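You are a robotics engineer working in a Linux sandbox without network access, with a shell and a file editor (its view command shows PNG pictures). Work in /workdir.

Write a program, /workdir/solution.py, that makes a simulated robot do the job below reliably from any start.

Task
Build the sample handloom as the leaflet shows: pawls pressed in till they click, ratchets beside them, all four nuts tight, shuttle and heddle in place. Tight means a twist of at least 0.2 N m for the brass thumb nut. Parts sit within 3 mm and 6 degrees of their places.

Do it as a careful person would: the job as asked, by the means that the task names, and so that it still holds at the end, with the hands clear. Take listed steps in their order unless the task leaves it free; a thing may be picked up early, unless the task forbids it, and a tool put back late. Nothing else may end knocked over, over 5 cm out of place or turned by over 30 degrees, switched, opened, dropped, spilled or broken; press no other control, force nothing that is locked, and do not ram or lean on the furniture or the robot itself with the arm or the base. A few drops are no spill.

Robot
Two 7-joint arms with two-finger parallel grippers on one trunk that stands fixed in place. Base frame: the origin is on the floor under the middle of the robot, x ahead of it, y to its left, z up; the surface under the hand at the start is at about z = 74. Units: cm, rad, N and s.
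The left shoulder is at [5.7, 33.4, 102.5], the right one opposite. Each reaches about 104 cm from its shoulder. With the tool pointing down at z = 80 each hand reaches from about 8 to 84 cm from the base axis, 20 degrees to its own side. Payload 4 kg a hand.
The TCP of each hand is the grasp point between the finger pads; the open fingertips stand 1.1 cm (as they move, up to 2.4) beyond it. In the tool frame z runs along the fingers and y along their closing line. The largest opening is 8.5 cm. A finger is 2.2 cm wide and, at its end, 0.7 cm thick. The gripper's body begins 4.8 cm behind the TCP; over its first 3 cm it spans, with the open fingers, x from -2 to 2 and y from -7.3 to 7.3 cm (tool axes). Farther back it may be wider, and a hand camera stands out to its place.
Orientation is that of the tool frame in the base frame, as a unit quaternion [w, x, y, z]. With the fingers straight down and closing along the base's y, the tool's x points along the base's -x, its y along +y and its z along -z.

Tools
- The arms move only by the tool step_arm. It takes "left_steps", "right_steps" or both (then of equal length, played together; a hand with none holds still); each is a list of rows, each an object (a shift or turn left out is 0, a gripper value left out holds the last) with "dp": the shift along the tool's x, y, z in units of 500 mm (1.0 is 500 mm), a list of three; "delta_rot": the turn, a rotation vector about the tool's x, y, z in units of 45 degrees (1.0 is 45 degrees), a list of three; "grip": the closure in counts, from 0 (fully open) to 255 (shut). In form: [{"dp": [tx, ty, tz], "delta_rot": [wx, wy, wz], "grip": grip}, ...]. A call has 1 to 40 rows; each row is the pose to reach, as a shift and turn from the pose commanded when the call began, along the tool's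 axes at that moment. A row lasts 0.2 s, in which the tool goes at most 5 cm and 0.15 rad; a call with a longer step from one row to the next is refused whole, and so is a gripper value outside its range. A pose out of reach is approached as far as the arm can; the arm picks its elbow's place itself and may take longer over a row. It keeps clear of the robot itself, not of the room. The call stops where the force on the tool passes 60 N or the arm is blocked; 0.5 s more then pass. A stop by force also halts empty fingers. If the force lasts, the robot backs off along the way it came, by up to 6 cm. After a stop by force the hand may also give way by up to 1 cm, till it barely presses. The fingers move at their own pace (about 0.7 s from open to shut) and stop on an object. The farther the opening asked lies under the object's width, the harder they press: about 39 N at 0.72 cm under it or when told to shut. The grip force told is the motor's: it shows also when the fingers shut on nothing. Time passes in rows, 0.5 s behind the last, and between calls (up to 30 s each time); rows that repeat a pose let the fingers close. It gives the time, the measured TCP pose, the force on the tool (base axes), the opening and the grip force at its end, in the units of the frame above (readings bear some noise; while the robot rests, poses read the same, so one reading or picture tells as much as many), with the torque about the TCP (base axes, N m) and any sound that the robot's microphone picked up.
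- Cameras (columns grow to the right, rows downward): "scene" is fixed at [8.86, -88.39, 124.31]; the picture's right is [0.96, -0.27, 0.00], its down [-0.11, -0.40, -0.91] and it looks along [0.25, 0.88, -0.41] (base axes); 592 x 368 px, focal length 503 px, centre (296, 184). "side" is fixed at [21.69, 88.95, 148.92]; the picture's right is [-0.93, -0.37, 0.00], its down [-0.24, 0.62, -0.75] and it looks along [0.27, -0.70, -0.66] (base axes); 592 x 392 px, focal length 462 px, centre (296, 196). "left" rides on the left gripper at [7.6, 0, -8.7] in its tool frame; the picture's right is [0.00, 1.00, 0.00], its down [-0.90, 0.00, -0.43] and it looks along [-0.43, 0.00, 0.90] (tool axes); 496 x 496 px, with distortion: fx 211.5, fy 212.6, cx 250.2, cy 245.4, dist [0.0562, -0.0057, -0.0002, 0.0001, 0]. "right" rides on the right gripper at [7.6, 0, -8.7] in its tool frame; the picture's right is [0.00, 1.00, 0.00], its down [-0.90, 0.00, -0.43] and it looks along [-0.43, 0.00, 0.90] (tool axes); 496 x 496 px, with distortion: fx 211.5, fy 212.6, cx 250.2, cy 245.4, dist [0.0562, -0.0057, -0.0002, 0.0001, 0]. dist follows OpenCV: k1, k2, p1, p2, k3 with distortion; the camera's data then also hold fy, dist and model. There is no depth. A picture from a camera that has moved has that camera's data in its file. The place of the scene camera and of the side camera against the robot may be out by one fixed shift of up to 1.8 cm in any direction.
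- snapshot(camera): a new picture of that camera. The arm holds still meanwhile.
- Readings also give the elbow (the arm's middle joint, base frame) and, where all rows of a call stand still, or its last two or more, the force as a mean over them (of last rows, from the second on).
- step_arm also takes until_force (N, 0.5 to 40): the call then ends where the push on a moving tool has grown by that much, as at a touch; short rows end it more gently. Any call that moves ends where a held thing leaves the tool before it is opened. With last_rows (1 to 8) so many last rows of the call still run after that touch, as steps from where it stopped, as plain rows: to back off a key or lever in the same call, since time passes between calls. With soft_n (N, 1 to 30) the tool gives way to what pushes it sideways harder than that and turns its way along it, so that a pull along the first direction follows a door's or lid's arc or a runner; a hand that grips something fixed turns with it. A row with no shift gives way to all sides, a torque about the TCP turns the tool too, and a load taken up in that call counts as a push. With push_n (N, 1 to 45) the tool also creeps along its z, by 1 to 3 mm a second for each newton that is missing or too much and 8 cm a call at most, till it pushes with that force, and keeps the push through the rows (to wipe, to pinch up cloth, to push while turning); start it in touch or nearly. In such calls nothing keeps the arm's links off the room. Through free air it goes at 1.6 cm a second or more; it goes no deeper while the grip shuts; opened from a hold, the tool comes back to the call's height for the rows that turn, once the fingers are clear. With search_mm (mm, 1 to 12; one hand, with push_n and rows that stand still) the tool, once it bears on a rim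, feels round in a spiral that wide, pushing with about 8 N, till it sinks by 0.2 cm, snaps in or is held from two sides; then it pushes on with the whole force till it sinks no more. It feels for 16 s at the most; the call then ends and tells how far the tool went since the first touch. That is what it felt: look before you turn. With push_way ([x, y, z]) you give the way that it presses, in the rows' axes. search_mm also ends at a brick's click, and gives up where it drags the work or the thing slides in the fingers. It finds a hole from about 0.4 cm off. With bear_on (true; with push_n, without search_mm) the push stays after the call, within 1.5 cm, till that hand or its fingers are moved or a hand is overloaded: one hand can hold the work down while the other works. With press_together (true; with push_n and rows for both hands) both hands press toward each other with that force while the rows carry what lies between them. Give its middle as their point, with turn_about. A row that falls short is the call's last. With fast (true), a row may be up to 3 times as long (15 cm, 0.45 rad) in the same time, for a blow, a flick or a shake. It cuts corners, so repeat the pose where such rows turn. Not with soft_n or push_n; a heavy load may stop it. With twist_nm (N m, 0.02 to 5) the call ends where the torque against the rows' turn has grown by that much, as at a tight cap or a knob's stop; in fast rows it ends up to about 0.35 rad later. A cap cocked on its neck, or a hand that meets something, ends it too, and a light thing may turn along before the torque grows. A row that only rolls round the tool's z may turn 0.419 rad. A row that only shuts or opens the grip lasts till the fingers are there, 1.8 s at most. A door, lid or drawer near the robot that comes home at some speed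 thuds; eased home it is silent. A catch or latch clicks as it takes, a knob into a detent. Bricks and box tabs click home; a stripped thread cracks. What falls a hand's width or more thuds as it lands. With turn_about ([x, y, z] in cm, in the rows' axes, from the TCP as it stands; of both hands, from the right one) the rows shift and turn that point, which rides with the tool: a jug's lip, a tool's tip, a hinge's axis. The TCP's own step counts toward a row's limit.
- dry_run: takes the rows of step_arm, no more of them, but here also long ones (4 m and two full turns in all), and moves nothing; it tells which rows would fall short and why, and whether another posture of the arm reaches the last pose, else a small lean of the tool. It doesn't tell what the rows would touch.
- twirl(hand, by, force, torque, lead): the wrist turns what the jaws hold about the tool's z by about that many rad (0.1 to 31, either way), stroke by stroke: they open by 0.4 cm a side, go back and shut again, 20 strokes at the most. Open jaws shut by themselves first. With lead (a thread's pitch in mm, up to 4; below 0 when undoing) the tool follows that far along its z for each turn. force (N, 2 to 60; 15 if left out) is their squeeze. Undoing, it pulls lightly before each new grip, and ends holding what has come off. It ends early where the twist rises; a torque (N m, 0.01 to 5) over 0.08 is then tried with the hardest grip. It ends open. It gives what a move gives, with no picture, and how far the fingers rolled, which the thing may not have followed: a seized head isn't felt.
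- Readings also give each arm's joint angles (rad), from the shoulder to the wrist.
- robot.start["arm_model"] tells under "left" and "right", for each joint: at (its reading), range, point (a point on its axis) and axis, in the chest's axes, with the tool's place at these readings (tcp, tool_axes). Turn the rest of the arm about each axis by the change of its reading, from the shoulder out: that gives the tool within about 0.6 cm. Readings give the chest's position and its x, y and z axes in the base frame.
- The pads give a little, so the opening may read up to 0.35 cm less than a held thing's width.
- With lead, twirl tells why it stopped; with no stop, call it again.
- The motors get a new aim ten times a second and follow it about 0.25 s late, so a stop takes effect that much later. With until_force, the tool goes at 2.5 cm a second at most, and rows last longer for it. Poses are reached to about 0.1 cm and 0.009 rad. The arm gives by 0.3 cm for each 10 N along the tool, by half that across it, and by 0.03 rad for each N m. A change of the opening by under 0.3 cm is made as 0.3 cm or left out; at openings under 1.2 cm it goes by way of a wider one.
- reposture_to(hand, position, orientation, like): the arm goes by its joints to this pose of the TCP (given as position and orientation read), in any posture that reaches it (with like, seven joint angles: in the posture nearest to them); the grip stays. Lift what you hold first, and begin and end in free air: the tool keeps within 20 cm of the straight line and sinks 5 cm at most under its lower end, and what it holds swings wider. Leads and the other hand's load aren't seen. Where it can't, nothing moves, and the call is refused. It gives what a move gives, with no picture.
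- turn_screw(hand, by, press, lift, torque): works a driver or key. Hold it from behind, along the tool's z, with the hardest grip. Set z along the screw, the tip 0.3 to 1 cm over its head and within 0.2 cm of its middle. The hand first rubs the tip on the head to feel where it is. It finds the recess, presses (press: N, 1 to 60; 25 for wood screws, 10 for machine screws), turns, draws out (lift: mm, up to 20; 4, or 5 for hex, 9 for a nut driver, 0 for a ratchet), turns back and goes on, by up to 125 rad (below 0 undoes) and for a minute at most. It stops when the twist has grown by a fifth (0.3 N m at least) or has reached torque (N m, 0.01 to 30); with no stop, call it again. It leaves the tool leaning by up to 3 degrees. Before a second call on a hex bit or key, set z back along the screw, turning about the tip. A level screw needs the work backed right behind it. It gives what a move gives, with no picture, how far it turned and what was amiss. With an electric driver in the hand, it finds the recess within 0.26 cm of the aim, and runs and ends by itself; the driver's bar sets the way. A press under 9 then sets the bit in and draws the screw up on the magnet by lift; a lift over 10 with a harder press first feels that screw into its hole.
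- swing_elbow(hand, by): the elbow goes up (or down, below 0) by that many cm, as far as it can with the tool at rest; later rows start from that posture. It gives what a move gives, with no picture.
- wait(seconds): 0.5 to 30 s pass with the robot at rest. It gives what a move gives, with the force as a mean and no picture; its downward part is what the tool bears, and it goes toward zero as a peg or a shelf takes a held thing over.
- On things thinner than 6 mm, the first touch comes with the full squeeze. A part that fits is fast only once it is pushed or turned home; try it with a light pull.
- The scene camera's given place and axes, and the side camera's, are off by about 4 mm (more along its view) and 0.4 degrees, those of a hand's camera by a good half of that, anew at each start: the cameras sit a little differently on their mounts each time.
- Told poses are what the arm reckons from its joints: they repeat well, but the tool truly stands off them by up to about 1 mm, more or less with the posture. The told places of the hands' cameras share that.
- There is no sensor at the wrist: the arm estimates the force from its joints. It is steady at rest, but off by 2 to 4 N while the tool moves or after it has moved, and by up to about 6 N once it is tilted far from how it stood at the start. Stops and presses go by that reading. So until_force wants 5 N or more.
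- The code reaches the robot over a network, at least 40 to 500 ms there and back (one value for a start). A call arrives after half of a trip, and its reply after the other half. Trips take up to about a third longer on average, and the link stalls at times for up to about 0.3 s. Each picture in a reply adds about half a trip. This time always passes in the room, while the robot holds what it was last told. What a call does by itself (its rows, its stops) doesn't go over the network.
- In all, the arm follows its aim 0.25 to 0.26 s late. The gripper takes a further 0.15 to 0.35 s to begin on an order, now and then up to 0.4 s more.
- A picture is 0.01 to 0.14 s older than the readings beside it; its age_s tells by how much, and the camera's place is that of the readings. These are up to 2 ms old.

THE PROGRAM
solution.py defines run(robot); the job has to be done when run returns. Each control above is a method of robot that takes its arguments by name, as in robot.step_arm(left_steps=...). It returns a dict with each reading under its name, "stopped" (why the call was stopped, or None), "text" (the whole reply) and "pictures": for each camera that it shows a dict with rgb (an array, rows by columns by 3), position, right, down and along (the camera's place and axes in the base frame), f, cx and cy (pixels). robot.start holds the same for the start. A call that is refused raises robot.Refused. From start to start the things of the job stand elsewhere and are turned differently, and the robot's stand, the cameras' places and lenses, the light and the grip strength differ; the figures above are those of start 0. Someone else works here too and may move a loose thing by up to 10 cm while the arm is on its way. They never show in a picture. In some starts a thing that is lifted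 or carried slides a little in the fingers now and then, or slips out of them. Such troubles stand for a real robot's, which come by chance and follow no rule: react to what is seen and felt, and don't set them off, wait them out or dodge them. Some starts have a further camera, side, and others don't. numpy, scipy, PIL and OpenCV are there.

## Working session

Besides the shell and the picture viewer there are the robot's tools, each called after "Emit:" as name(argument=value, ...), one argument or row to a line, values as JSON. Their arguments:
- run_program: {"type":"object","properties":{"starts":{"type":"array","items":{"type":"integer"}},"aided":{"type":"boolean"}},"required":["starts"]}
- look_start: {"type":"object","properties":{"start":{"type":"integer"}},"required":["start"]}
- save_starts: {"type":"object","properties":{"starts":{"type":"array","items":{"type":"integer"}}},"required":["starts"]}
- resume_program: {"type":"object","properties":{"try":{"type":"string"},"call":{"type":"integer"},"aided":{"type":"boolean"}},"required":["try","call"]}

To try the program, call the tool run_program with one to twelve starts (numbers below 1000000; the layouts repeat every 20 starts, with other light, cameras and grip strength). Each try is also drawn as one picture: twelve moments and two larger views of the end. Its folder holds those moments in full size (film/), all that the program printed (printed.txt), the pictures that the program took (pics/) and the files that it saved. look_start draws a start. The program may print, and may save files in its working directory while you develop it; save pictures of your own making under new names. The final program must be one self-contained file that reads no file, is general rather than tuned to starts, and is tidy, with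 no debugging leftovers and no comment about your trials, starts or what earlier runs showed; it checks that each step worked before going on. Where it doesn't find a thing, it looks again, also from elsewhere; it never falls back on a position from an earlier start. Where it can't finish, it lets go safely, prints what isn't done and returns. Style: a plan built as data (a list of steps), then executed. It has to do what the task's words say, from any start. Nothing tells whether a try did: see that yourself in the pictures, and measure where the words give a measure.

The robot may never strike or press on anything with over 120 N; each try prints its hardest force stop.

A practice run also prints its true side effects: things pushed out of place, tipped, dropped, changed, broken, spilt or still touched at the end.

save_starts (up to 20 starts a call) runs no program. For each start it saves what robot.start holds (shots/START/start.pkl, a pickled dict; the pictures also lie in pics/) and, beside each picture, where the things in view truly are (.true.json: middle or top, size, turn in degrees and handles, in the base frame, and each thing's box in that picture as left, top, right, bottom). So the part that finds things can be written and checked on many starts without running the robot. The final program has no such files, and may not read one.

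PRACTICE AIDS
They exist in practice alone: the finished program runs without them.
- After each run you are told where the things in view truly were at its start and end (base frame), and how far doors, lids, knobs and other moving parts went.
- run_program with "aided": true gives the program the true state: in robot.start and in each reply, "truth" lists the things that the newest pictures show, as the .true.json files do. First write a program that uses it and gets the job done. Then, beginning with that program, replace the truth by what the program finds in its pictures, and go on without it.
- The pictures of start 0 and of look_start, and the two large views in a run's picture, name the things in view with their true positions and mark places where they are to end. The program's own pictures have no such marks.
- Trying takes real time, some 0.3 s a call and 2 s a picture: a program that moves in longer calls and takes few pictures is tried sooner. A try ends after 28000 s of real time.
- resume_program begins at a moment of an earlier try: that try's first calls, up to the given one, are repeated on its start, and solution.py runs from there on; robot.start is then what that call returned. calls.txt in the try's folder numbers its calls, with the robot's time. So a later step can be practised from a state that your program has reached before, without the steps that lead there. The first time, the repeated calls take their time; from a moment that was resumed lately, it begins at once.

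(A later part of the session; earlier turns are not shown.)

```bash
cd /workdir; ls; ls dev src runs | head -150; wc -l src/*
```

```text
__pycache__
dev
pics
runs
shots
solution.py
src
start0
tab.py
v
dev:
ba.py
cal7.pkl
cases.py
dbg.py
devlib.py
drill.py
e1.py
e2.py
e3.py
e4.py
e5.py
e6.py
e7.py
e8.py
e9.py
exp.py
fake.py
final.sh
gt.py
hist.py
ins.py
leafm.py
lib0.py
log.py
m1.py
m7.pkl
m7l.pkl
m7r.pkl
mk.sh
mont.py
ortho.py
res.sh
show.sh
slides.py
st.py
sub.py
supp.py
t_hunt.py
t_lean.py
t_sim.py
t_survey.py
t_top.py

runs:
002_start1
003_start0
004_start0
005_start7
006_start7
007_start7
008_start7
009_start7
010_start7
011_start7
012_start0
012_start15
012_start3
013_start0
013_start10
013_start15
013_start17
013_start19
013_start3
014_start19
015_start0
015_start10
015_start15
015_start17
015_start3
015_start4
016_start7
017_start7
018_start20
018_start21
018_start22
018_start23
018_start30
018_start32
018_start34
018_start39
019_start40
020_start42
020_start43
020_start45
020_start51
020_start54
020_start56
020_start57
020_start59
020_start66
021_start61
021_start64
021_start67
021_start68
021_start69
021_start72
021_start73
021_start75
021_start78
022_start73
023_start100
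023_start103
023_start109
023_start113
023_start116
023_start118
024_start100
024_start103
024_start118
024_start121
024_start125
024_start128
024_start132
024_start137

src:
a_geom.py
b_kit.py
c_vision.py
d_arm.py
e_kinds.py
f_find.py
g_bench.py
h_plan.py
i_look.py
j_build.py
k_leaflet.py
   278 src/a_geom.py
   116 src/b_kit.py
   194 src/c_vision.py
   219 src/d_arm.py
    94 src/e_kinds.py
   237 src/f_find.py
   214 src/g_bench.py
   275 src/h_plan.py
   213 src/i_look.py
   529 src/j_build.py
    43 src/k_leaflet.py
  2412 total
```

```bash
cd /workdir; cat src/a_geom.py src/b_kit.py
```

```text
"""Builds the sample handloom from its kit with two arms and their hand cameras.

Lengths are in cm, angles in degrees unless named otherwise; a pose is a 4 x 4 matrix.
"""
import contextlib
import copy
import functools
import itertools
from dataclasses import dataclass, replace

import cv2
import numpy as np
from scipy import ndimage
from scipy.spatial.transform import Rotation

# ---------------------------------------------------------------- poses and solids

X, Y, Z = np.eye(3)
norm = np.linalg.norm
inv = np.linalg.inv


def unit(v):
    return v / np.maximum(norm(v, axis=-1, keepdims=True), 1e-9)


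def shift(*xyz):
    T = np.eye(4)
    T[:3, 3] = np.ravel(xyz)
    return T


def spin(rotvec):
    T = np.eye(4)
    T[:3, :3] = cv2.Rodrigues(np.asarray(rotvec, float))[0]
    return T


def turn(axis, degrees):
    return spin(np.radians(degrees) * np.asarray(axis, float))


def frame(origin, y, z):
    """The pose with this origin and z axis whose y axis is nearest to y."""
    T = shift(origin)
    z = unit(np.asarray(z, float))
    x = unit(np.cross(y, z))
    T[:3, :3] = np.column_stack([x, np.cross(z, x), z])
    return T


def apply(T, points):
    return np.asarray(points) @ T[:3, :3].T + T[:3, 3]


def rotvec_between(A, B):
    """The turn from A to B about A's axes, in rad."""
    return Rotation.from_matrix(A[:3, :3].T @ B[:3, :3]).as_rotvec()


def gap(A, B):
    """Distance and angle between two poses."""
    return norm(A[:3, 3] - B[:3, 3]), np.degrees(norm(rotvec_between(A, B)))


def blend(A, B, share):
    T = A @ spin(share * rotvec_between(A, B))
    T[:3, 3] = A[:3, 3] + share * (B[:3, 3] - A[:3, 3])
    return T


def nudged(T, twist):
    """T turned about its own origin (rad) and shifted, both along the room's axes."""
    out = spin(twist[:3]) @ T
    out[:3, 3] = T[:3, 3] + twist[3:]
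    return out


def at_height(T, z):
    return shift(0, 0, z - T[2, 3]) @ T


def tilt_of(axis):
    return np.degrees(np.arccos(np.clip(axis[2], -1, 1)))


class Solids:
    """A union of boxes and of rods (cylinders along their own z)."""

    def __init__(self, poses=(), halves=(), is_rod=()):
        self.poses = np.asarray(poses, float).reshape(-1, 4, 4)
        self.halves = np.asarray(halves, float).reshape(-1, 3)
        self.is_rod = np.asarray(is_rod, bool)

    def __len__(self):
        return len(self.halves)

    def __add__(self, other):
        return Solids(np.concatenate([self.poses, other.poses]), np.concatenate([self.halves, other.halves]),
                      np.concatenate([self.is_rod, other.is_rod]))

    def __getitem__(self, keep):
        return Solids(self.poses[keep], self.halves[keep], self.is_rod[keep])

    def moved(self, T):
        return Solids(T @ self.poses, self.halves, self.is_rod)

    def local(self, points):
        return (points[None] - self.poses[:, None, :3, 3]) @ self.poses[:, :3, :3]

    def distances(self, points):
        """Signed distance from each solid (rows) to each point (columns)."""
        p = np.abs(self.local(np.atleast_2d(points)))
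        q = p - self.halves[:, None]
        rod = self.is_rod
        q[rod, :, 0] = np.hypot(p[rod, :, 0], p[rod, :, 1]) - self.halves[rod, :1]
        q[rod, :, 1] = -1e3
        return np.sqrt((np.maximum(q, 0) ** 2).sum(2)) + np.minimum(q.max(2), 0)

    def distance(self, points):
        return self.distances(points).min(0, initial=1e3)

    def floors(self, wanted=True):
        """The wide flat solids that things lie on, or all the others."""
        return self[(self.halves[:, :2].min(1) > 15) == wanted]

    def near(self, point, radius):
        return self[self.distances(point)[:, 0] < radius]

    def room(self, points, extra=0.0, enough=2.5):
        """The least distance from the points to a solid, less their extra; larger ones count as enough."""
        low, high = points.min(0), points.max(0)
        reach = np.einsum("nij,nj->ni", np.abs(self.poses[:, :3, :3]), self.halves) + enough + np.max(extra)
        centres = self.poses[:, :3, 3]
        close = ((centres + reach > low) & (centres - reach < high)).all(1)
        if not close.any():
            return enough
        inside = ((points > (centres - reach)[close].min(0)) & (points < (centres + reach)[close].max(0))).all(1)
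        return (self[close].distance(points[inside]) - (extra + np.zeros(len(points)))[inside]).min(initial=enough)

    def hides(self, points, eye, slack=0.03):
        """Which points a solid hides from the eye."""
        eyes = self.local(eye[None])[:, 0]
        along = (self.poses[:, :3, 3] - eye) @ unit(points - eye).T
        i, j = np.nonzero(along ** 2 > (eyes ** 2 - (self.halves + 0.2) ** 2).sum(1)[:, None])
        o = np.einsum("ni,nij->jn", points[j] - self.poses[i, :3, 3], self.poses[i, :3, :3])
        d, half = eyes[i].T - o, self.halves[i].T - slack
        d[np.abs(d) < 1e-9] = 1e-9
        a, b = (-half - o) / d, (half - o) / d
        enter, leave = np.minimum(a, b).max(0, initial=0), np.maximum(a, b).min(0, initial=1)
        nearest = np.clip(-(o * d)[:2].sum(0) / (d * d)[:2].sum(0), enter, leave)
        hit = (enter < leave) & (~self.is_rod[i] | (norm((o + nearest * d)[:2], axis=0) < half[0]))
        return np.bincount(j[hit], minlength=len(points)) > 0

    def skin(self, step):
        """Points on the outside, about a step apart."""
        out = []
        for T, half, rod in zip(self.poses, self.halves, self.is_rod):
            axes = [np.linspace(-h, h, int(np.ceil(2 * h / step)) + 1) for h in half]
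            p = np.stack(np.meshgrid(*axes), -1).reshape(-1, 3)
            p = p[(np.abs(p) > half - 1e-6).any(1)]
            if rod:
                p[:, :2] = unit(p[:, :2]) * np.abs(p[:, :2]).max(1, keepdims=True)
            out.append(apply(T, p))
        out = np.concatenate(out)
        return out[self.distance(out) > -0.05]


def union(items):
    return sum(items, Solids())


def span(extent):
    return np.array([-extent, extent] if np.isscalar(extent) else sorted(extent), float)


def box(x, y, z):
    """A box from its extents, each a pair of limits or a half width."""
    limits = np.array([span(x), span(y), span(z)])
    return Solids(shift(limits.mean(1)), np.diff(limits)[:, 0] / 2, [False])


def rod(axis, extent, radius, through=(0, 0, 0)):
    low, high = span(extent)
    T = frame(np.add(through, axis * (low + high) / 2), np.roll(axis, -1), axis)
    return Solids(T, [radius, radius, (high - low) / 2], [True])


def bar(a, b, half_x, half_y):
    """A box from point a to point b, both in a plane of constant x."""
    a, b = np.array(a, float), np.array(b, float)
    return Solids(frame((a + b) / 2, np.cross(b - a, X), b - a), [half_x, half_y, norm(b - a) / 2], [False])


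def circle(T, radius, step):
    angle = np.linspace(0, 2 * np.pi, max(12, int(2 * np.pi * radius / step)), endpoint=False)
    c, s, o = np.cos(angle), np.sin(angle), np.zeros_like(angle)
    return apply(T, radius * np.c_[c, s, o]), np.c_[-s, c, o] @ T[:3, :3].T


def holes(radius, *centres):
    return [circle(shift(centre), radius, 0.1) for centre in centres]


def ring(quarter, z, step):
    """Points and tangents of a level outline that is the same in all four quarters, from the corners of one."""
    points, tangents = [], []
    for signs in itertools.product((-1, 1), repeat=2):
        corners = np.c_[np.multiply(quarter, signs), np.full(len(quarter), z)]
        for a, b in zip(corners, corners[1:]):
            count = max(3, round(norm(b - a) / step))
            points.append(a + np.outer((np.arange(count) + 0.5) / count, b - a))
            tangents.append(np.tile(unit(b - a), (count, 1)))
    return np.concatenate(points), np.concatenate(tangents)


class Shape:
    """A rigid thing: its solids, and points on their edges and on further lines that mark it.

    Faint is the share of those points that hardly show in a picture.
    """

    def __init__(self, solids, marks=(), step=0.35, sharp=True, faint=0.0):
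        self.solids, self.step, self.faint = solids, step, faint
        self.skin = solids.skin(0.6)
        self.size = norm(self.skin, axis=1).max()
        extents = np.ptp(self.skin, axis=0)
        self.long_axis = np.eye(3)[extents.argmax()] * (extents.max() > max(20, 2 * np.median(extents)))
        found = list(marks) + [self._edges_of(i) for i in range(len(solids)) if sharp]
        self.points, self.tangents = (np.concatenate(column) for column in zip(*found))

    @staticmethod
    def joined(members):
        """One shape from several, each given with its pose."""
        whole = copy.copy(members[0][0])
        whole.solids = union(shape.solids.moved(T) for shape, T in members)
        whole.points = np.concatenate([apply(T, shape.points) for shape, T in members])
        whole.tangents = np.concatenate([shape.tangents @ T[:3, :3].T for shape, T in members])
        return whole

    def slides(self):
        """Shifts along a long shape, which its long edges hardly show."""
        return [shift(step * self.long_axis) for step in ((0, -0.6, 0.6, -1.2, 1.2, -1.9, 1.9) if self.long_axis.any() else (0,))]

    def _edges_of(self, i):
        T, half = self.solids.poses[i], self.solids.halves[i]
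        if self.solids.is_rod[i]:
            ends = [circle(T @ shift(0, 0, side * half[2]), half[0], self.step) for side in (-1, 1)]
            return [np.concatenate(column) for column in zip(*ends)]
        points, tangents = [], []
        for a, sb, sc in itertools.product(range(3), (-1, 1), (-1, 1)):
            b, c = (a + 1) % 3, (a + 2) % 3
            count = max(1, round(2 * half[a] / self.step))
            p = np.zeros((count, 3))
            p[:, a] = half[a] * ((2 * np.arange(count) + 1) / count - 1)
            p[:, b], p[:, c] = sb * half[b], sc * half[c]
            p = apply(T, p)
            filled = sum(self.solids.distance(p + 0.01 * (u * T[:3, b] + v * T[:3, c])) < 0
                         for u, v in itertools.product((-1, 1), repeat=2))
            p = p[filled % 2 == 1]
            points.append(p)
            tangents.append(np.tile(T[:3, a], (len(p), 1)))
        return np.concatenate(points), np.concatenate(tangents)

    def outline(self, eye):
        """Edge points and their tangents that show from the eye, in the shape's frame."""
        points, tangents = [self.points], [self.tangents]
        rods = self.solids[self.solids.is_rod]
        for T, (radius, _, half), e in zip(rods.poses, rods.halves, rods.local(eye[None])[:, 0]):
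            count = max(1, round(2 * half / self.step))
            z = half * ((2 * np.arange(count) + 1) / count - 1)
            spread = np.arccos(min(1, radius / max(norm(e[:2]), 1e-6)))
            for angle in np.arctan2(e[1], e[0]) + np.array([-spread, spread]):
                points.append(apply(T, np.outer(z, Z) + radius * np.array([np.cos(angle), np.sin(angle), 0])))
                tangents.append(np.tile(T[:3, 2], (count, 1)))
        points, tangents = np.concatenate(points), np.concatenate(tangents)
        shows = ~self.solids.hides(points, eye, 0.01)
        return points[shows], tangents[shows]


# ---------------------------------------------------------------- the kit and the hand

TABLE_Z = 74.0
STUD_X, STUD_Y, STUD_TOP = 7.2, 11.5, 8.2
SOCKET_X, SOCKET_Y = 7.06, -14.15
AXLE_X, SHUTTLE_X = 10.0, -3.8
BASE_THICK, BOARD_THICK = 1.6, 0.8
BASE_Z = TABLE_Z + BOARD_THICK + BASE_THICK
SIDES = (-1, 1)


def make_base():
    z = (-BASE_THICK, 0)
    socket = (SOCKET_Y - 0.63, SOCKET_Y + 0.63)
    solids = box(12.5, (8.5, 13.2), z) + box(12.5, (-8.5, socket[1]), z) + box(12.5, (socket[0], -15.65), z)
    solids += box(SOCKET_X - 0.63, socket, z)
    for s in SIDES:
        solids += box((7 * s, 12.5 * s), 8.5, z) + box(((SOCKET_X + 0.63) * s, 12.5 * s), socket, z)
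        solids += union(rod(Z, (0, STUD_TOP), 0.3, (s * STUD_X, t * STUD_Y, 0)) for t in SIDES)
    return Shape(solids, step=0.6)


def make_cheek():
    solids = box(12.2, 1, (-2.5, 1.0))
    for s in SIDES:
        for x0, x1, top in ((1.25, 2.35, 2.5), (2.35, 5.27, 1.9), (5.27, 9.37, 2.5), (9.37, 10.63, 1.65), (10.63, 12.2, 2.5)):
            solids += box((s * x0, s * x1), 1, (1.0, top))
        solids += box(1.25, (0.57 * s, s), (1.0, 2.5))
    return Shape(solids, holes(0.36, (-STUD_X, 0, 2.5), (STUD_X, 0, 2.5)), step=0.5)


def make_beam():
    sections = (((13.45, 12.8), 1.08), ((12.8, -13.3), 0.59), (10.4, 1.25), (8.6, 1.53),
                ((-13.3, -14.5), 2.1), ((-14.5, -16.35), 1.42))
    return Shape(union(rod(Y, extent, radius) for extent, radius in sections), step=0.5, faint=0.11)


def make_bearing():
    solids = box(2.9, 1, (-0.4, 0.7)) + box((-2.9, 0.3), 1, (-0.7, -0.4)) + box((1.7, 2.9), 1, (-0.7, -0.4))
    return Shape(solids, holes(0.36, (-1.8, 0, -0.7), (-1.8, 0, 0.7)))


def make_post():
    solids = box(1.15, 0.45, (-2.7, -1.4)) + box(1.8, 1, (-1.4, -0.3)) + box(1.8, (0.55, 1), (-0.3, 2.7))
    return Shape(solids + union(box((0.68 * s, 1.8 * s), (-1, 0.55), (-0.3, 2.7)) for s in SIDES))


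def make_heddle():
    solids = union(box(0.6, 11.95, (3.0 * s, 4.4 * s)) + box(0.6, (10.15 * s, 11.95 * s), 3.0) for s in SIDES)
    joints = [ring(((0, y), (0.6, y)), 4.4 * s, 0.15) for y in (10.15, 11.95) for s in SIDES]
    return Shape(solids + box(0.03, 10.15, 3.0), joints, step=0.6, faint=0.16)


def make_shuttle():
    stick, yarn = ((1.3, 0), (1.3, 13.2), (0.6, 13.2), (0, 12.72)), ((1.08, 0), (1.08, 8.3), (0.72, 10), (0, 10))
    edges = [ring(quarter, s * z, 0.7) for quarter, z in ((stick, 0.22), (yarn, 0.3)) for s in SIDES]
    return Shape(box(1.3, 13.2, 0.22) + box(0.7, 9, 0.55), edges, sharp=False)


BASE, CHEEK, BEAM, BEARING = make_base(), make_cheek(), make_beam(), make_bearing()
POST, HEDDLE, SHUTTLE = make_post(), make_heddle(), make_shuttle()
PAWL = Shape(box(0.6, 0.6, 3.0))
NUT = Shape(rod(Z, 0.8, 1.33), holes(0.29, (0, 0, -0.8), (0, 0, 0.8)), step=0.25)

# The tray that the kit comes on and what stands round it, from the middle of the base's top as it is laid out.
TABLE = box(90, 120, (-12, TABLE_Z - BASE_Z))
BOARD = box((-20.85, 14.05), (-45.75, 42.25), (TABLE_Z - BASE_Z, -BASE_THICK))
HOLDERS = union(box(half_x, half_y, (-BASE_THICK, top)).moved(shift(x, y, 0)) for x, y, half_x, half_y, top in (
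    (10, 33.7, 2.25, 1.2, 0), (10, 39.2, 2.25, 1.2, 0), (-17, -6.8, 1.3, 1.3, 0), (-17, -12.8, 1.3, 1.3, 0),
    (0, 27.2, 7, 0.35, 0), (0, 29.2, 7, 0.35, 0), (-11.3, -35.8, 0.5, 1.75, -0.3), (11.3, -35.8, 0.5, 1.75, -0.3),
    (-16.3, -21.2, 0.5, 1.6, 0.9), (6.7, -21.2, 0.5, 1.6, 0.9), (-16.3, -28.9, 0.5, 1.6, 0.9), (6.7, -28.9, 0.5, 1.6, 0.9)))
HEDDLE_IN_RACK = shift(0, 28.2, 2.75) @ turn(Z, 90)
LEAFLET = box((0, 16), (-24.5, 18.5), (-2, 31)).moved(shift(15.3, 0, -2.2) @ turn(Y, 29.4)) + box((24, 48), (-24.5, 18.5), (-3, 10))
RAGS = box((8, 29), (46, 68), (-3, 0.6)) + box((10, 29), (-49.5, -68), (-3, 0))


def finger_tip(opening):
    """How far the fingertips stand beyond the TCP."""
    return np.sqrt(5.75 ** 2 - (opening / 2 - 0.57) ** 2) - 3.3


def pads(opening):
    tip = finger_tip(opening)
    return union(box(1.1, (s * opening / 2, s * (opening / 2 + 0.75)), (tip - 3.8, tip)) for s in SIDES)


def links(opening):
    """The links that carry the pads, in the tool's frame."""
    tip, pad = finger_tip(opening), opening / 2
    knuckle = np.interp(opening, (0, 4, 8.5), (-6.4, -7.3, -8.8))
    out = Solids()
    for s in SIDES:
        joint = (0, s * (pad + 2.55), tip - 5.1)
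        out += bar((0, s * (pad + 0.6), tip - 3.6), joint, 1.4, 0.55)
        out += bar((0, s * (pad + 0.75), tip - 4.1), (0, s * 1.3, -7.8), 1.95, 0.6)
        out += bar(joint, (0, s * 6.1, knuckle), 1.4, 0.55)
    return out


PALM = box(3.0, 3.8, (-6.3, -9)) + box(1.4, 6.7, (-7.5, -9.5)) + rod(Z, (-8, -14), 3.8)
WRIST = (rod(Z, (-14, -34), 4.7) + box((3.5, 10.3), 1.8, (-7.8, -13)) + box((4, 7.5), 4.6, (-14, -18.5))
         + box((-6, -3.5), 2.2, (-8, -13)))
BODY_SKIN = (PALM + WRIST).skin(1.6)


def gripper(opening):
    return pads(opening) + links(opening) + PALM


@functools.lru_cache(None)
def hand_skin(opening):
    """Points on the hand, and the extra room that each wants: none at the pads, most at the wrist."""
    groups = (pads(opening).skin(0.45), 0), (links(opening).skin(0.9), 0.15), (BODY_SKIN, 0.9)
    return np.concatenate([p for p, _ in groups]), np.concatenate([np.full(len(p), extra) for p, extra in groups])
```

```bash
cd /workdir; cat src/c_vision.py src/d_arm.py
```

```text
# ---------------------------------------------------------------- pictures and edge fitting

class View:
    """One picture with its camera. The mount is the camera's measured error on its bracket."""

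    def __init__(self, picture, mount=None, blockers=Solids()):
        self.rgb = picture["rgb"]
        self.smooth = cv2.GaussianBlur(self.rgb.astype(np.float32), (0, 0), 0.7)
        self.told = frame(picture["position"], picture["down"], picture["along"])
        self.mount = np.eye(4) if mount is None else mount
        self.blockers, self.likelihoods = blockers, None
        self.focal = np.array([picture["f"], picture.get("fy", picture["f"])])
        self.centre = np.array([picture["cx"], picture["cy"]]) - 0.5
        self.k1, self.k2 = picture.get("dist", (0, 0))[:2]

    @property
    def pose(self):
        return self.told @ self.mount

    @property
    def eye(self):
        return self.pose[:3, 3]

    def moved(self, T):
        view = copy.copy(self)
        view.told, view.blockers = T @ self.told, self.blockers.moved(T)
        return view

    def project(self, points):
        T = self.pose
        c = (points - T[:3, 3]) @ T[:3, :3]
        xy = c[..., :2] / np.maximum(c[..., 2:], 0.1)
        r2 = np.minimum((xy ** 2).sum(-1, keepdims=True), 4)
        return xy * (1 + self.k1 * r2 + self.k2 * r2 ** 2) * self.focal + self.centre

    def rays(self, pixels):
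        xy = seen = (np.asarray(pixels, float) - self.centre) / self.focal
        for _ in range(6):
            r2 = (xy ** 2).sum(-1, keepdims=True)
            xy = seen / (1 + self.k1 * r2 + self.k2 * r2 ** 2)
        return unit(np.concatenate([xy, np.ones_like(r2)], -1) @ self.pose[:3, :3].T)

    def on_plane(self, pixels, z):
        rays = self.rays(pixels)
        return self.eye + rays * (z - self.eye[2]) / np.minimum(rays[..., 2:], -1e-3)

    def shows(self, points, others=Solids()):
        """Which points lie in the picture with nothing in front of them."""
        pixels = self.project(points)
        ok = ((pixels > 10) & (pixels < np.array(self.rgb.shape[1::-1]) - 11)).all(-1)
        ok[ok] = ~self.blockers.hides(points[ok], self.eye, -0.15)
        ok[ok] = ~others.hides(points[ok], self.eye, 0.06)
        return ok

    def sample(self, pixels, image=None):
        image = self.smooth if image is None else image
        flat = np.float32(pixels).reshape(-1, 2)
        padded = np.concatenate([flat, np.zeros((-len(flat) % 256 + 256, 2), np.float32)]).reshape(-1, 256, 2)
        values = cv2.remap(image, padded, None, cv2.INTER_LINEAR, borderMode=cv2.BORDER_CONSTANT)
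        return values.reshape(-1, *image.shape[2:])[:len(flat)].reshape(pixels.shape[:-1] + image.shape[2:])


@dataclass
class Edges:
    """A shape's edge points in one picture, and the nearest edge of the picture across each."""
    points: np.ndarray
    tangents: np.ndarray
    pixels: np.ndarray
    slopes: np.ndarray
    misses: np.ndarray
    strengths: np.ndarray


def match_edges(view, shape, T, others, reach):
    points, tangents = shape.outline(apply(inv(T), view.eye))
    points, tangents = apply(T, points), tangents @ T[:3, :3].T
    keep = norm(np.cross(tangents, unit(points - view.eye)), axis=1) > 0.25
    keep[keep] = view.shows(points[keep], others)
    points, tangents = points[keep], tangents[keep]
    pixels = view.project(points)
    along = unit(view.project(points + 0.01 * tangents) - pixels)
    across = along[:, ::-1] * (1, -1)
    slopes = np.stack([((view.project(points + 0.01 * axis) - pixels) * across).sum(1) for axis in (X, Y, Z)], 1) * 100
    offsets = np.arange(-reach - 1.5, reach + 1.6, 0.5)
    line = pixels[:, None] + offsets[:, None] * across[:, None]
    profile = sum(view.sample(line + side * along[:, None]) for side in (-1.2, 0, 1.2)) / 3
    change = norm(profile[:, 2:] - profile[:, :-2], axis=2)
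    contrast = change / (20 + profile[:, 1:-1].mean(2))
    peak = (change[:, 1:-1] >= change[:, :-2]) & (change[:, 1:-1] > change[:, 2:])
    merit = peak * np.sqrt(np.minimum(contrast[:, 1:-1], 0.3)) * np.exp(-0.5 * (offsets[2:-2] / reach * 1.3) ** 2)
    rows, best = np.arange(len(points)), merit.argmax(1) + 1
    a, b, c = (change[rows, best + k] for k in (-1, 0, 1))
    fine = np.clip(0.25 * (a - c) / np.minimum(a - 2 * b + c, -1e-6), -0.25, 0.25)
    strengths = np.clip((contrast[rows, best] - 0.025) / 0.06, 0, 1) * (merit.max(1) > 0)
    return Edges(points, tangents, pixels, slopes, offsets[best + 1] + fine, strengths)


def traced(view, shape, T, others):
    """Those edges of a shape that show clearly in one picture, each set exactly onto the picture's edge."""
    edges, trace = match_edges(view, shape, T, others, 3), copy.copy(shape)
    points = edges.points + edges.slopes * (edges.misses / (edges.slopes ** 2).sum(1))[:, None]
    clear = edges.strengths > 0.6
    trace.points, trace.tangents = apply(inv(T), points[clear]), edges.tangents[clear] @ T[:3, :3]
    trace.solids, trace.long_axis, trace.faint = Solids(), np.zeros(3), 0
    return trace


def trust(edges, reach):
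    return edges.strengths / (1 + (edges.misses / (0.1 * reach ** 2 + 0.3)) ** 2) ** 2


def leeway(turn_deg, shift_cm, T=np.eye(4)):
    """The weight that holds a fit near its first guess, from spreads about and along T's axes."""
    weights = np.zeros((6, 6))
    for at, spread in ((0, np.radians(turn_deg)), (3, shift_cm)):
        weights[at:at + 3, at:at + 3] = T[:3, :3] @ np.diag(np.ones(3) / np.square(spread)) @ T[:3, :3].T
    return weights


FREE = leeway(30, 2)
ON_BASE_LEVEL = leeway((0.002, 0.002, 5), (1, 1, 0.002))
EDGE_NOISE = 1.0


@dataclass
class Fit:
    pose: np.ndarray
    support: float
    count: int
    merit: float = 0.0

    def worth(self):
        """Of two fits that are borne out equally well, the one that accounts for more edges is the better."""
        return self.support + 0.35 * np.log(self.count + 20)


def best_of(fits):
    return max(fits, key=lambda fit: fit.support)


def twist_between(A, B):
    return np.r_[A[:3, :3] @ rotvec_between(A, B), B[:3, 3] - A[:3, 3]]


def fit_pose(views, shape, guess, others=Solids(), hold=FREE, reaches=(6, 4, 3, 2, 2), start=None):
    """Moves the shape from the guess till its edges lie on those of the pictures."""
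    T = guess if start is None else start
    for reach in reaches:
        normal, pull = hold.copy(), -hold @ twist_between(guess, T)
        for view in views:
            edges = match_edges(view, shape, T, others, reach)
            rows = np.c_[np.cross(edges.points - T[:3, 3], edges.slopes), edges.slopes]
            weighted = rows.T * trust(edges, reach) / EDGE_NOISE ** 2
            normal += weighted @ rows
            pull += weighted @ edges.misses
        T = nudged(T, np.linalg.solve(normal, pull))
    return rate_pose(views, shape, T, others)


def rate_pose(views, shape, T, others=Solids()):
    """The share of the shape's edge points that lie on edges of the pictures.

    Of a long shape, the few edges that fix it lengthwise count as much as all the others.
    """
    found = [match_edges(view, shape, T, others, 2) for view in views]
    hits = np.concatenate([edges.strengths * np.exp(-0.5 * (edges.misses / 0.8) ** 2) for edges in found])
    support = hits.sum() / (len(hits) + 3)
    if shape.long_axis.any():
        across = (unit(np.concatenate([edges.slopes for edges in found])) @ T[:3, :3] @ shape.long_axis) ** 2
        support = (support + hits @ across / (across.sum() + 2)) / 2
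    return Fit(T, support / (1 - shape.faint), len(hits))


def fit_mount(views, shape, T, others, height_spread):
    """Finds a hand camera's error on its bracket from pictures of one level thing. Returns its pose."""
    first, hold = T, np.zeros((12, 12))
    hold[:6, :6], hold[6:, 6:] = leeway((0.03, 0.03, 20), (3, 3, height_spread)), leeway(0.15, 0.1)
    mount = views[0].mount
    for reach in (8, 8, 6, 5, 4, 3, 2, 2, 2, 2):
        normal, pull = hold.copy(), -hold @ np.r_[twist_between(first, T), twist_between(np.eye(4), mount)]
        for view in views:
            edges = match_edges(view, shape, T, others, reach)
            axes = view.told[:3, :3]
            rows = np.c_[np.cross(edges.points - T[:3, 3], edges.slopes), edges.slopes,
                         -np.cross(edges.points - view.eye, edges.slopes) @ axes, -edges.slopes @ axes]
            weighted = rows.T * trust(edges, reach) / EDGE_NOISE ** 2
            normal += weighted @ rows
            pull += weighted @ edges.misses
        step = np.linalg.solve(normal, pull)
        T = nudged(T, step[:6])
        mount[:] = nudged(mount, step[6:])
    return T


# ---------------------------------------------------------------- arms

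class Trouble(Exception):
    """A step did not go as meant."""


class Slipped(Trouble):
    """A part has left the fingers before its time."""


class Lost(Trouble):
    """A part is nowhere to be seen."""


class Unfinished(Exception):
    """The job cannot go on."""


DOWN = turn(Y, 180)
CAMERA = shift(7.574, 0, -8.765) @ turn(Z, 90) @ turn(X, -25.48)
WRIST_POINT = (0, 0, -30.95)
WIDE = 8.5


class Kinematics:
    """One arm's joints, from the model that the robot gives."""

    def __init__(self, model, chest, side):
        self.zero, self.limits = np.array(model["at"]), np.array(model["range"])
        self.points = apply(chest, model["point"])
        self.axes = unit(np.array(model["axis"])) @ chest[:3, :3].T
        self.tool = chest @ frame(model["tcp"], *model["tool_axes"][1:])
        self.side, self.shoulder = side, self.points[1]

    def forward(self, q):
        """The tool's pose and the points and axes of the joints."""
        R, p, points, axes = np.eye(3), np.zeros(3), [], []
        for point, axis, angle in zip(self.points, self.axes, q - self.zero):
            points.append(R @ point + p)
            axes.append(R @ axis)
            R = R @ cv2.Rodrigues(axis * angle)[0]
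            p = points[-1] - R @ point
        T = shift(p)
        T[:3, :3] = R
        return T @ self.tool, np.array(points), np.array(axes)

    def solve(self, T, q, rounds=30, elbow=None):
        """The joints nearest to q that reach T, with the third joint held at elbow if that is given."""
        q = np.array(q, float)
        free = np.ones(7)
        if elbow is not None:
            q[2], free[2] = elbow, 0
        for _ in range(rounds):
            now, points, axes = self.forward(q)
            error = np.r_[now[:3, :3] @ cv2.Rodrigues(now[:3, :3].T @ T[:3, :3])[0][:, 0], (T - now)[:3, 3] / 30]
            if norm(error) < 2e-3:
                return q
            J = np.r_[axes.T, np.cross(axes, now[:3, 3] - points).T / 30] * free
            step = J.T @ np.linalg.solve(J @ J.T + 1e-3 * np.eye(6), error)
            q += step * min(1, 0.6 / norm(step))
            q[3] = max(q[3], 0.1)
        return None

    def margin(self, q):
        """How far the joints are from their limits and from a stretched arm, in rad."""
        return -1 if q is None else min((q - self.limits[:, 0]).min(), (self.limits[:, 1] - q).min(), q[3] - 0.12)

    def spans(self, T):
        """Whether the arm is long enough for a tool pose, and the hand then clear of the other shoulder."""
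        ends = apply(T, (WRIST_POINT, (0, 0, 0)))
        apart = norm((ends - self.shoulder * (1, -1, 1))[:, :2], axis=1).min()
        return 26 < norm(ends[0] - self.shoulder) < 73.2 and apart > 30

    def posture(self, T, wanted=0.15):
        """Easy joint angles for a tool pose, elbow up and a little out; None if it is out of reach."""
        if not self.spans(T):
            return None
        wrist = apply(T, WRIST_POINT) - self.shoulder
        bearing = np.arctan2(wrist[1], wrist[0]) * -self.side
        for elbow in (-0.6, -1.1, 0.0, -1.6):
            q = self.solve(T, (bearing - 0.1, 0.8, elbow, 1.4, 0.4, 1.2, 0.0), elbow=elbow)
            if q is not None:
                q = (q + np.pi) % (2 * np.pi) - np.pi
                if self.margin(q) > wanted:
                    return q
        return None

    def track(self, poses, q):
        """The joints at the end of a path and the least margin on the way."""
        least = 9
        for T in poses:
            q = self.solve(T, q, 10)
            least = min(least, self.margin(q))
            if q is None:
                break
        return q, least


def between(A, B, step_cm, step_deg=7.5):
    """Poses from just after A up to B."""
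    distance, angle = gap(A, B)
    count = max(1, int(np.ceil(max(distance / step_cm, angle / step_deg))))
    return [blend(A, B, k / count) for k in range(1, count + 1)]


def lean_of(T):
    """The least turn that takes a tool from straight down to the way it points, as a rotation vector."""
    return unit(np.cross(-Z, T[:3, 2])) * np.radians(tilt_of(-T[:3, 2]))


class Hand:
    """One arm with its gripper and camera, and the latest readings of them."""

    def __init__(self, robot, name):
        self.robot, self.name, self.side = robot, name, 1 if name == "left" else -1
        start = robot.start
        chest = frame(start["chest position"], *start["chest axes"][1:])
        self.arm = Kinematics(start["arm_model"][name], chest, self.side)
        self.mount = np.eye(4)
        self.offsets, self.bias, self.clicked = [np.zeros(3)], np.zeros(3), False
        self.read(start)

    def read(self, reply):
        """Takes a reply's readings. The position is brought into line with the camera's told place."""
        w, x, y, z = reply[self.name + "_orientation"]
        self.told = shift(reply[self.name + "_position"]) @ spin(Rotation.from_quat([x, y, z, w]).as_rotvec())
        self.pose = shift(np.median(self.offsets[-12:], axis=0) + self.bias) @ self.told
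        self.joints = np.array(reply[self.name + "_joint angles"])
        self.opening = reply[self.name + "_grip_width"]
        self.force = np.array(reply[self.name + "_wrist_force"])
        self.clicked |= any(sound in reply.get("text", "").partition("heard")[2] for sound in ("snap", "click"))
        self.reply = reply

    def look(self):
        view = View(self.robot.snapshot(camera=self.name)["pictures"][self.name], self.mount)
        self.offsets.append((view.told @ inv(CAMERA) - self.told)[:3, 3])
        view.told[:3, 3] += self.bias
        self.pose = view.told @ inv(CAMERA)
        view.blockers = gripper(self.opening).moved(self.pose)
        return view

    def solids(self):
        """The hand and the forearm as they stand."""
        wrist, elbow = apply(self.pose, WRIST_POINT), np.array(self.reply[self.name + "_elbow"])
        forearm = rod(Z, (0, norm(elbow - wrist)), 6).moved(frame(wrist, self.pose[:3, 2], elbow - wrist))
        return (gripper(self.opening) + WRIST).moved(self.pose) + forearm

    def correct(self, step, views):
        """Shifts this arm's reckoning of the room, also in the pictures that it has taken."""
        self.bias = self.bias + step
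        for T in [self.pose] + [view.told for view in views]:
            T[:3, 3] += step

    def call(self, control, **arguments):
        try:
            self.read(getattr(self.robot, control)(**arguments))
        except self.robot.Refused as refusal:
            raise Trouble(f"the {self.name} arm refuses a move ({refusal})") from refusal
        return self.reply

    def play(self, poses, opening=None, **options):
        """Takes the tool through the poses, one a row. Returns why it was stopped, or None."""
        for first in range(0, len(poses), 40):
            rows = [{"dp": list(apply(inv(self.pose), T[:3, 3]) / 50),
                     "delta_rot": list(rotvec_between(self.pose, T) / (np.pi / 4))} for T in poses[first:first + 40]]
            if opening is not None:
                rows[0]["grip"] = int(np.clip(round(255 * (1 - opening / WIDE)), 0, 255))
            self.call("step_arm", **{self.name + "_steps": rows}, **options)
            if self.reply["stopped"] or gap(self.pose, poses[first:first + 40][-1])[0] > 0.8:
                return self.reply["stopped"] or "fell short"
        return None

    def move(self, T, step_cm=4.0, **options):
        return self.play(between(self.pose, T, step_cm), **options)

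    def lift(self, rise):
        return self.move(shift(0, 0, rise) @ self.pose, 1.0)

    def draw_back(self, distance):
        return self.move(self.pose @ shift(0, 0, -distance), 1.5)

    def stay(self, rows=1, opening=None, **options):
        return self.play([self.pose] * rows, opening, **options)

    def grip(self, opening):
        self.stay(1, opening)

    def press(self, force, rows=5, **options):
        """Pushes straight down with a force, whichever way the tool points."""
        self.stay(rows, push_n=force, push_way=list(-self.pose[2, :3]), **options)

    def reposture(self, T, joints):
        x, y, z, w = Rotation.from_matrix(T[:3, :3]).as_quat()
        self.call("reposture_to", hand=self.name, position=list(T[:3, 3]), orientation=[w, x, y, z], like=list(joints))

    def crossing(self, start, goal, joints):
        """A path round the shoulder to the goal, turning the way that the wrist allows."""
        hub = self.arm.shoulder[:2]
        a, b = (complex(*(T[:2, 3] - hub)) for T in (start, goal))
        sweep = np.angle(b / a)
        change = goal[:3, :3] @ start[:3, :3].T
        yaw = np.arctan2(change[1, 0] - change[0, 1], change[0, 0] + change[1, 1])
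        by_joints = -self.side * (joints - self.joints)[[0, 2, 4, 6]] @ (1, -0.7, 0.7, 1)
        yaw += 2 * np.pi * round((by_joints - yaw) / (2 * np.pi))
        lean, final = (spin(lean_of(T)) for T in (start, goal))
        level, aim = inv(lean) @ start, inv(final) @ goal
        rest = (spin(-yaw * Z) @ aim @ inv(level))[:2, 0]
        yaw += np.arctan2(rest[1], rest[0])
        length = np.hypot(abs(abs(b) - abs(a)) + abs(sweep) * max(abs(a), abs(b)), goal[2, 3] - start[2, 3])
        count = int(max(length / 4, (abs(yaw) + norm(rotvec_between(lean, final))) / 0.13)) + 1
        path = []
        for share in np.arange(1, count + 1) / count:
            T = blend(lean, final, share) @ spin(share * yaw * Z) @ level
            point = (abs(a) + share * (abs(b) - abs(a))) * np.exp(1j * (np.angle(a) + share * sweep))
            T[:3, 3] = hub[0] + point.real, hub[1] + point.imag, start[2, 3] + share * (goal[2, 3] - start[2, 3])
            path.append(T)
        return path
```

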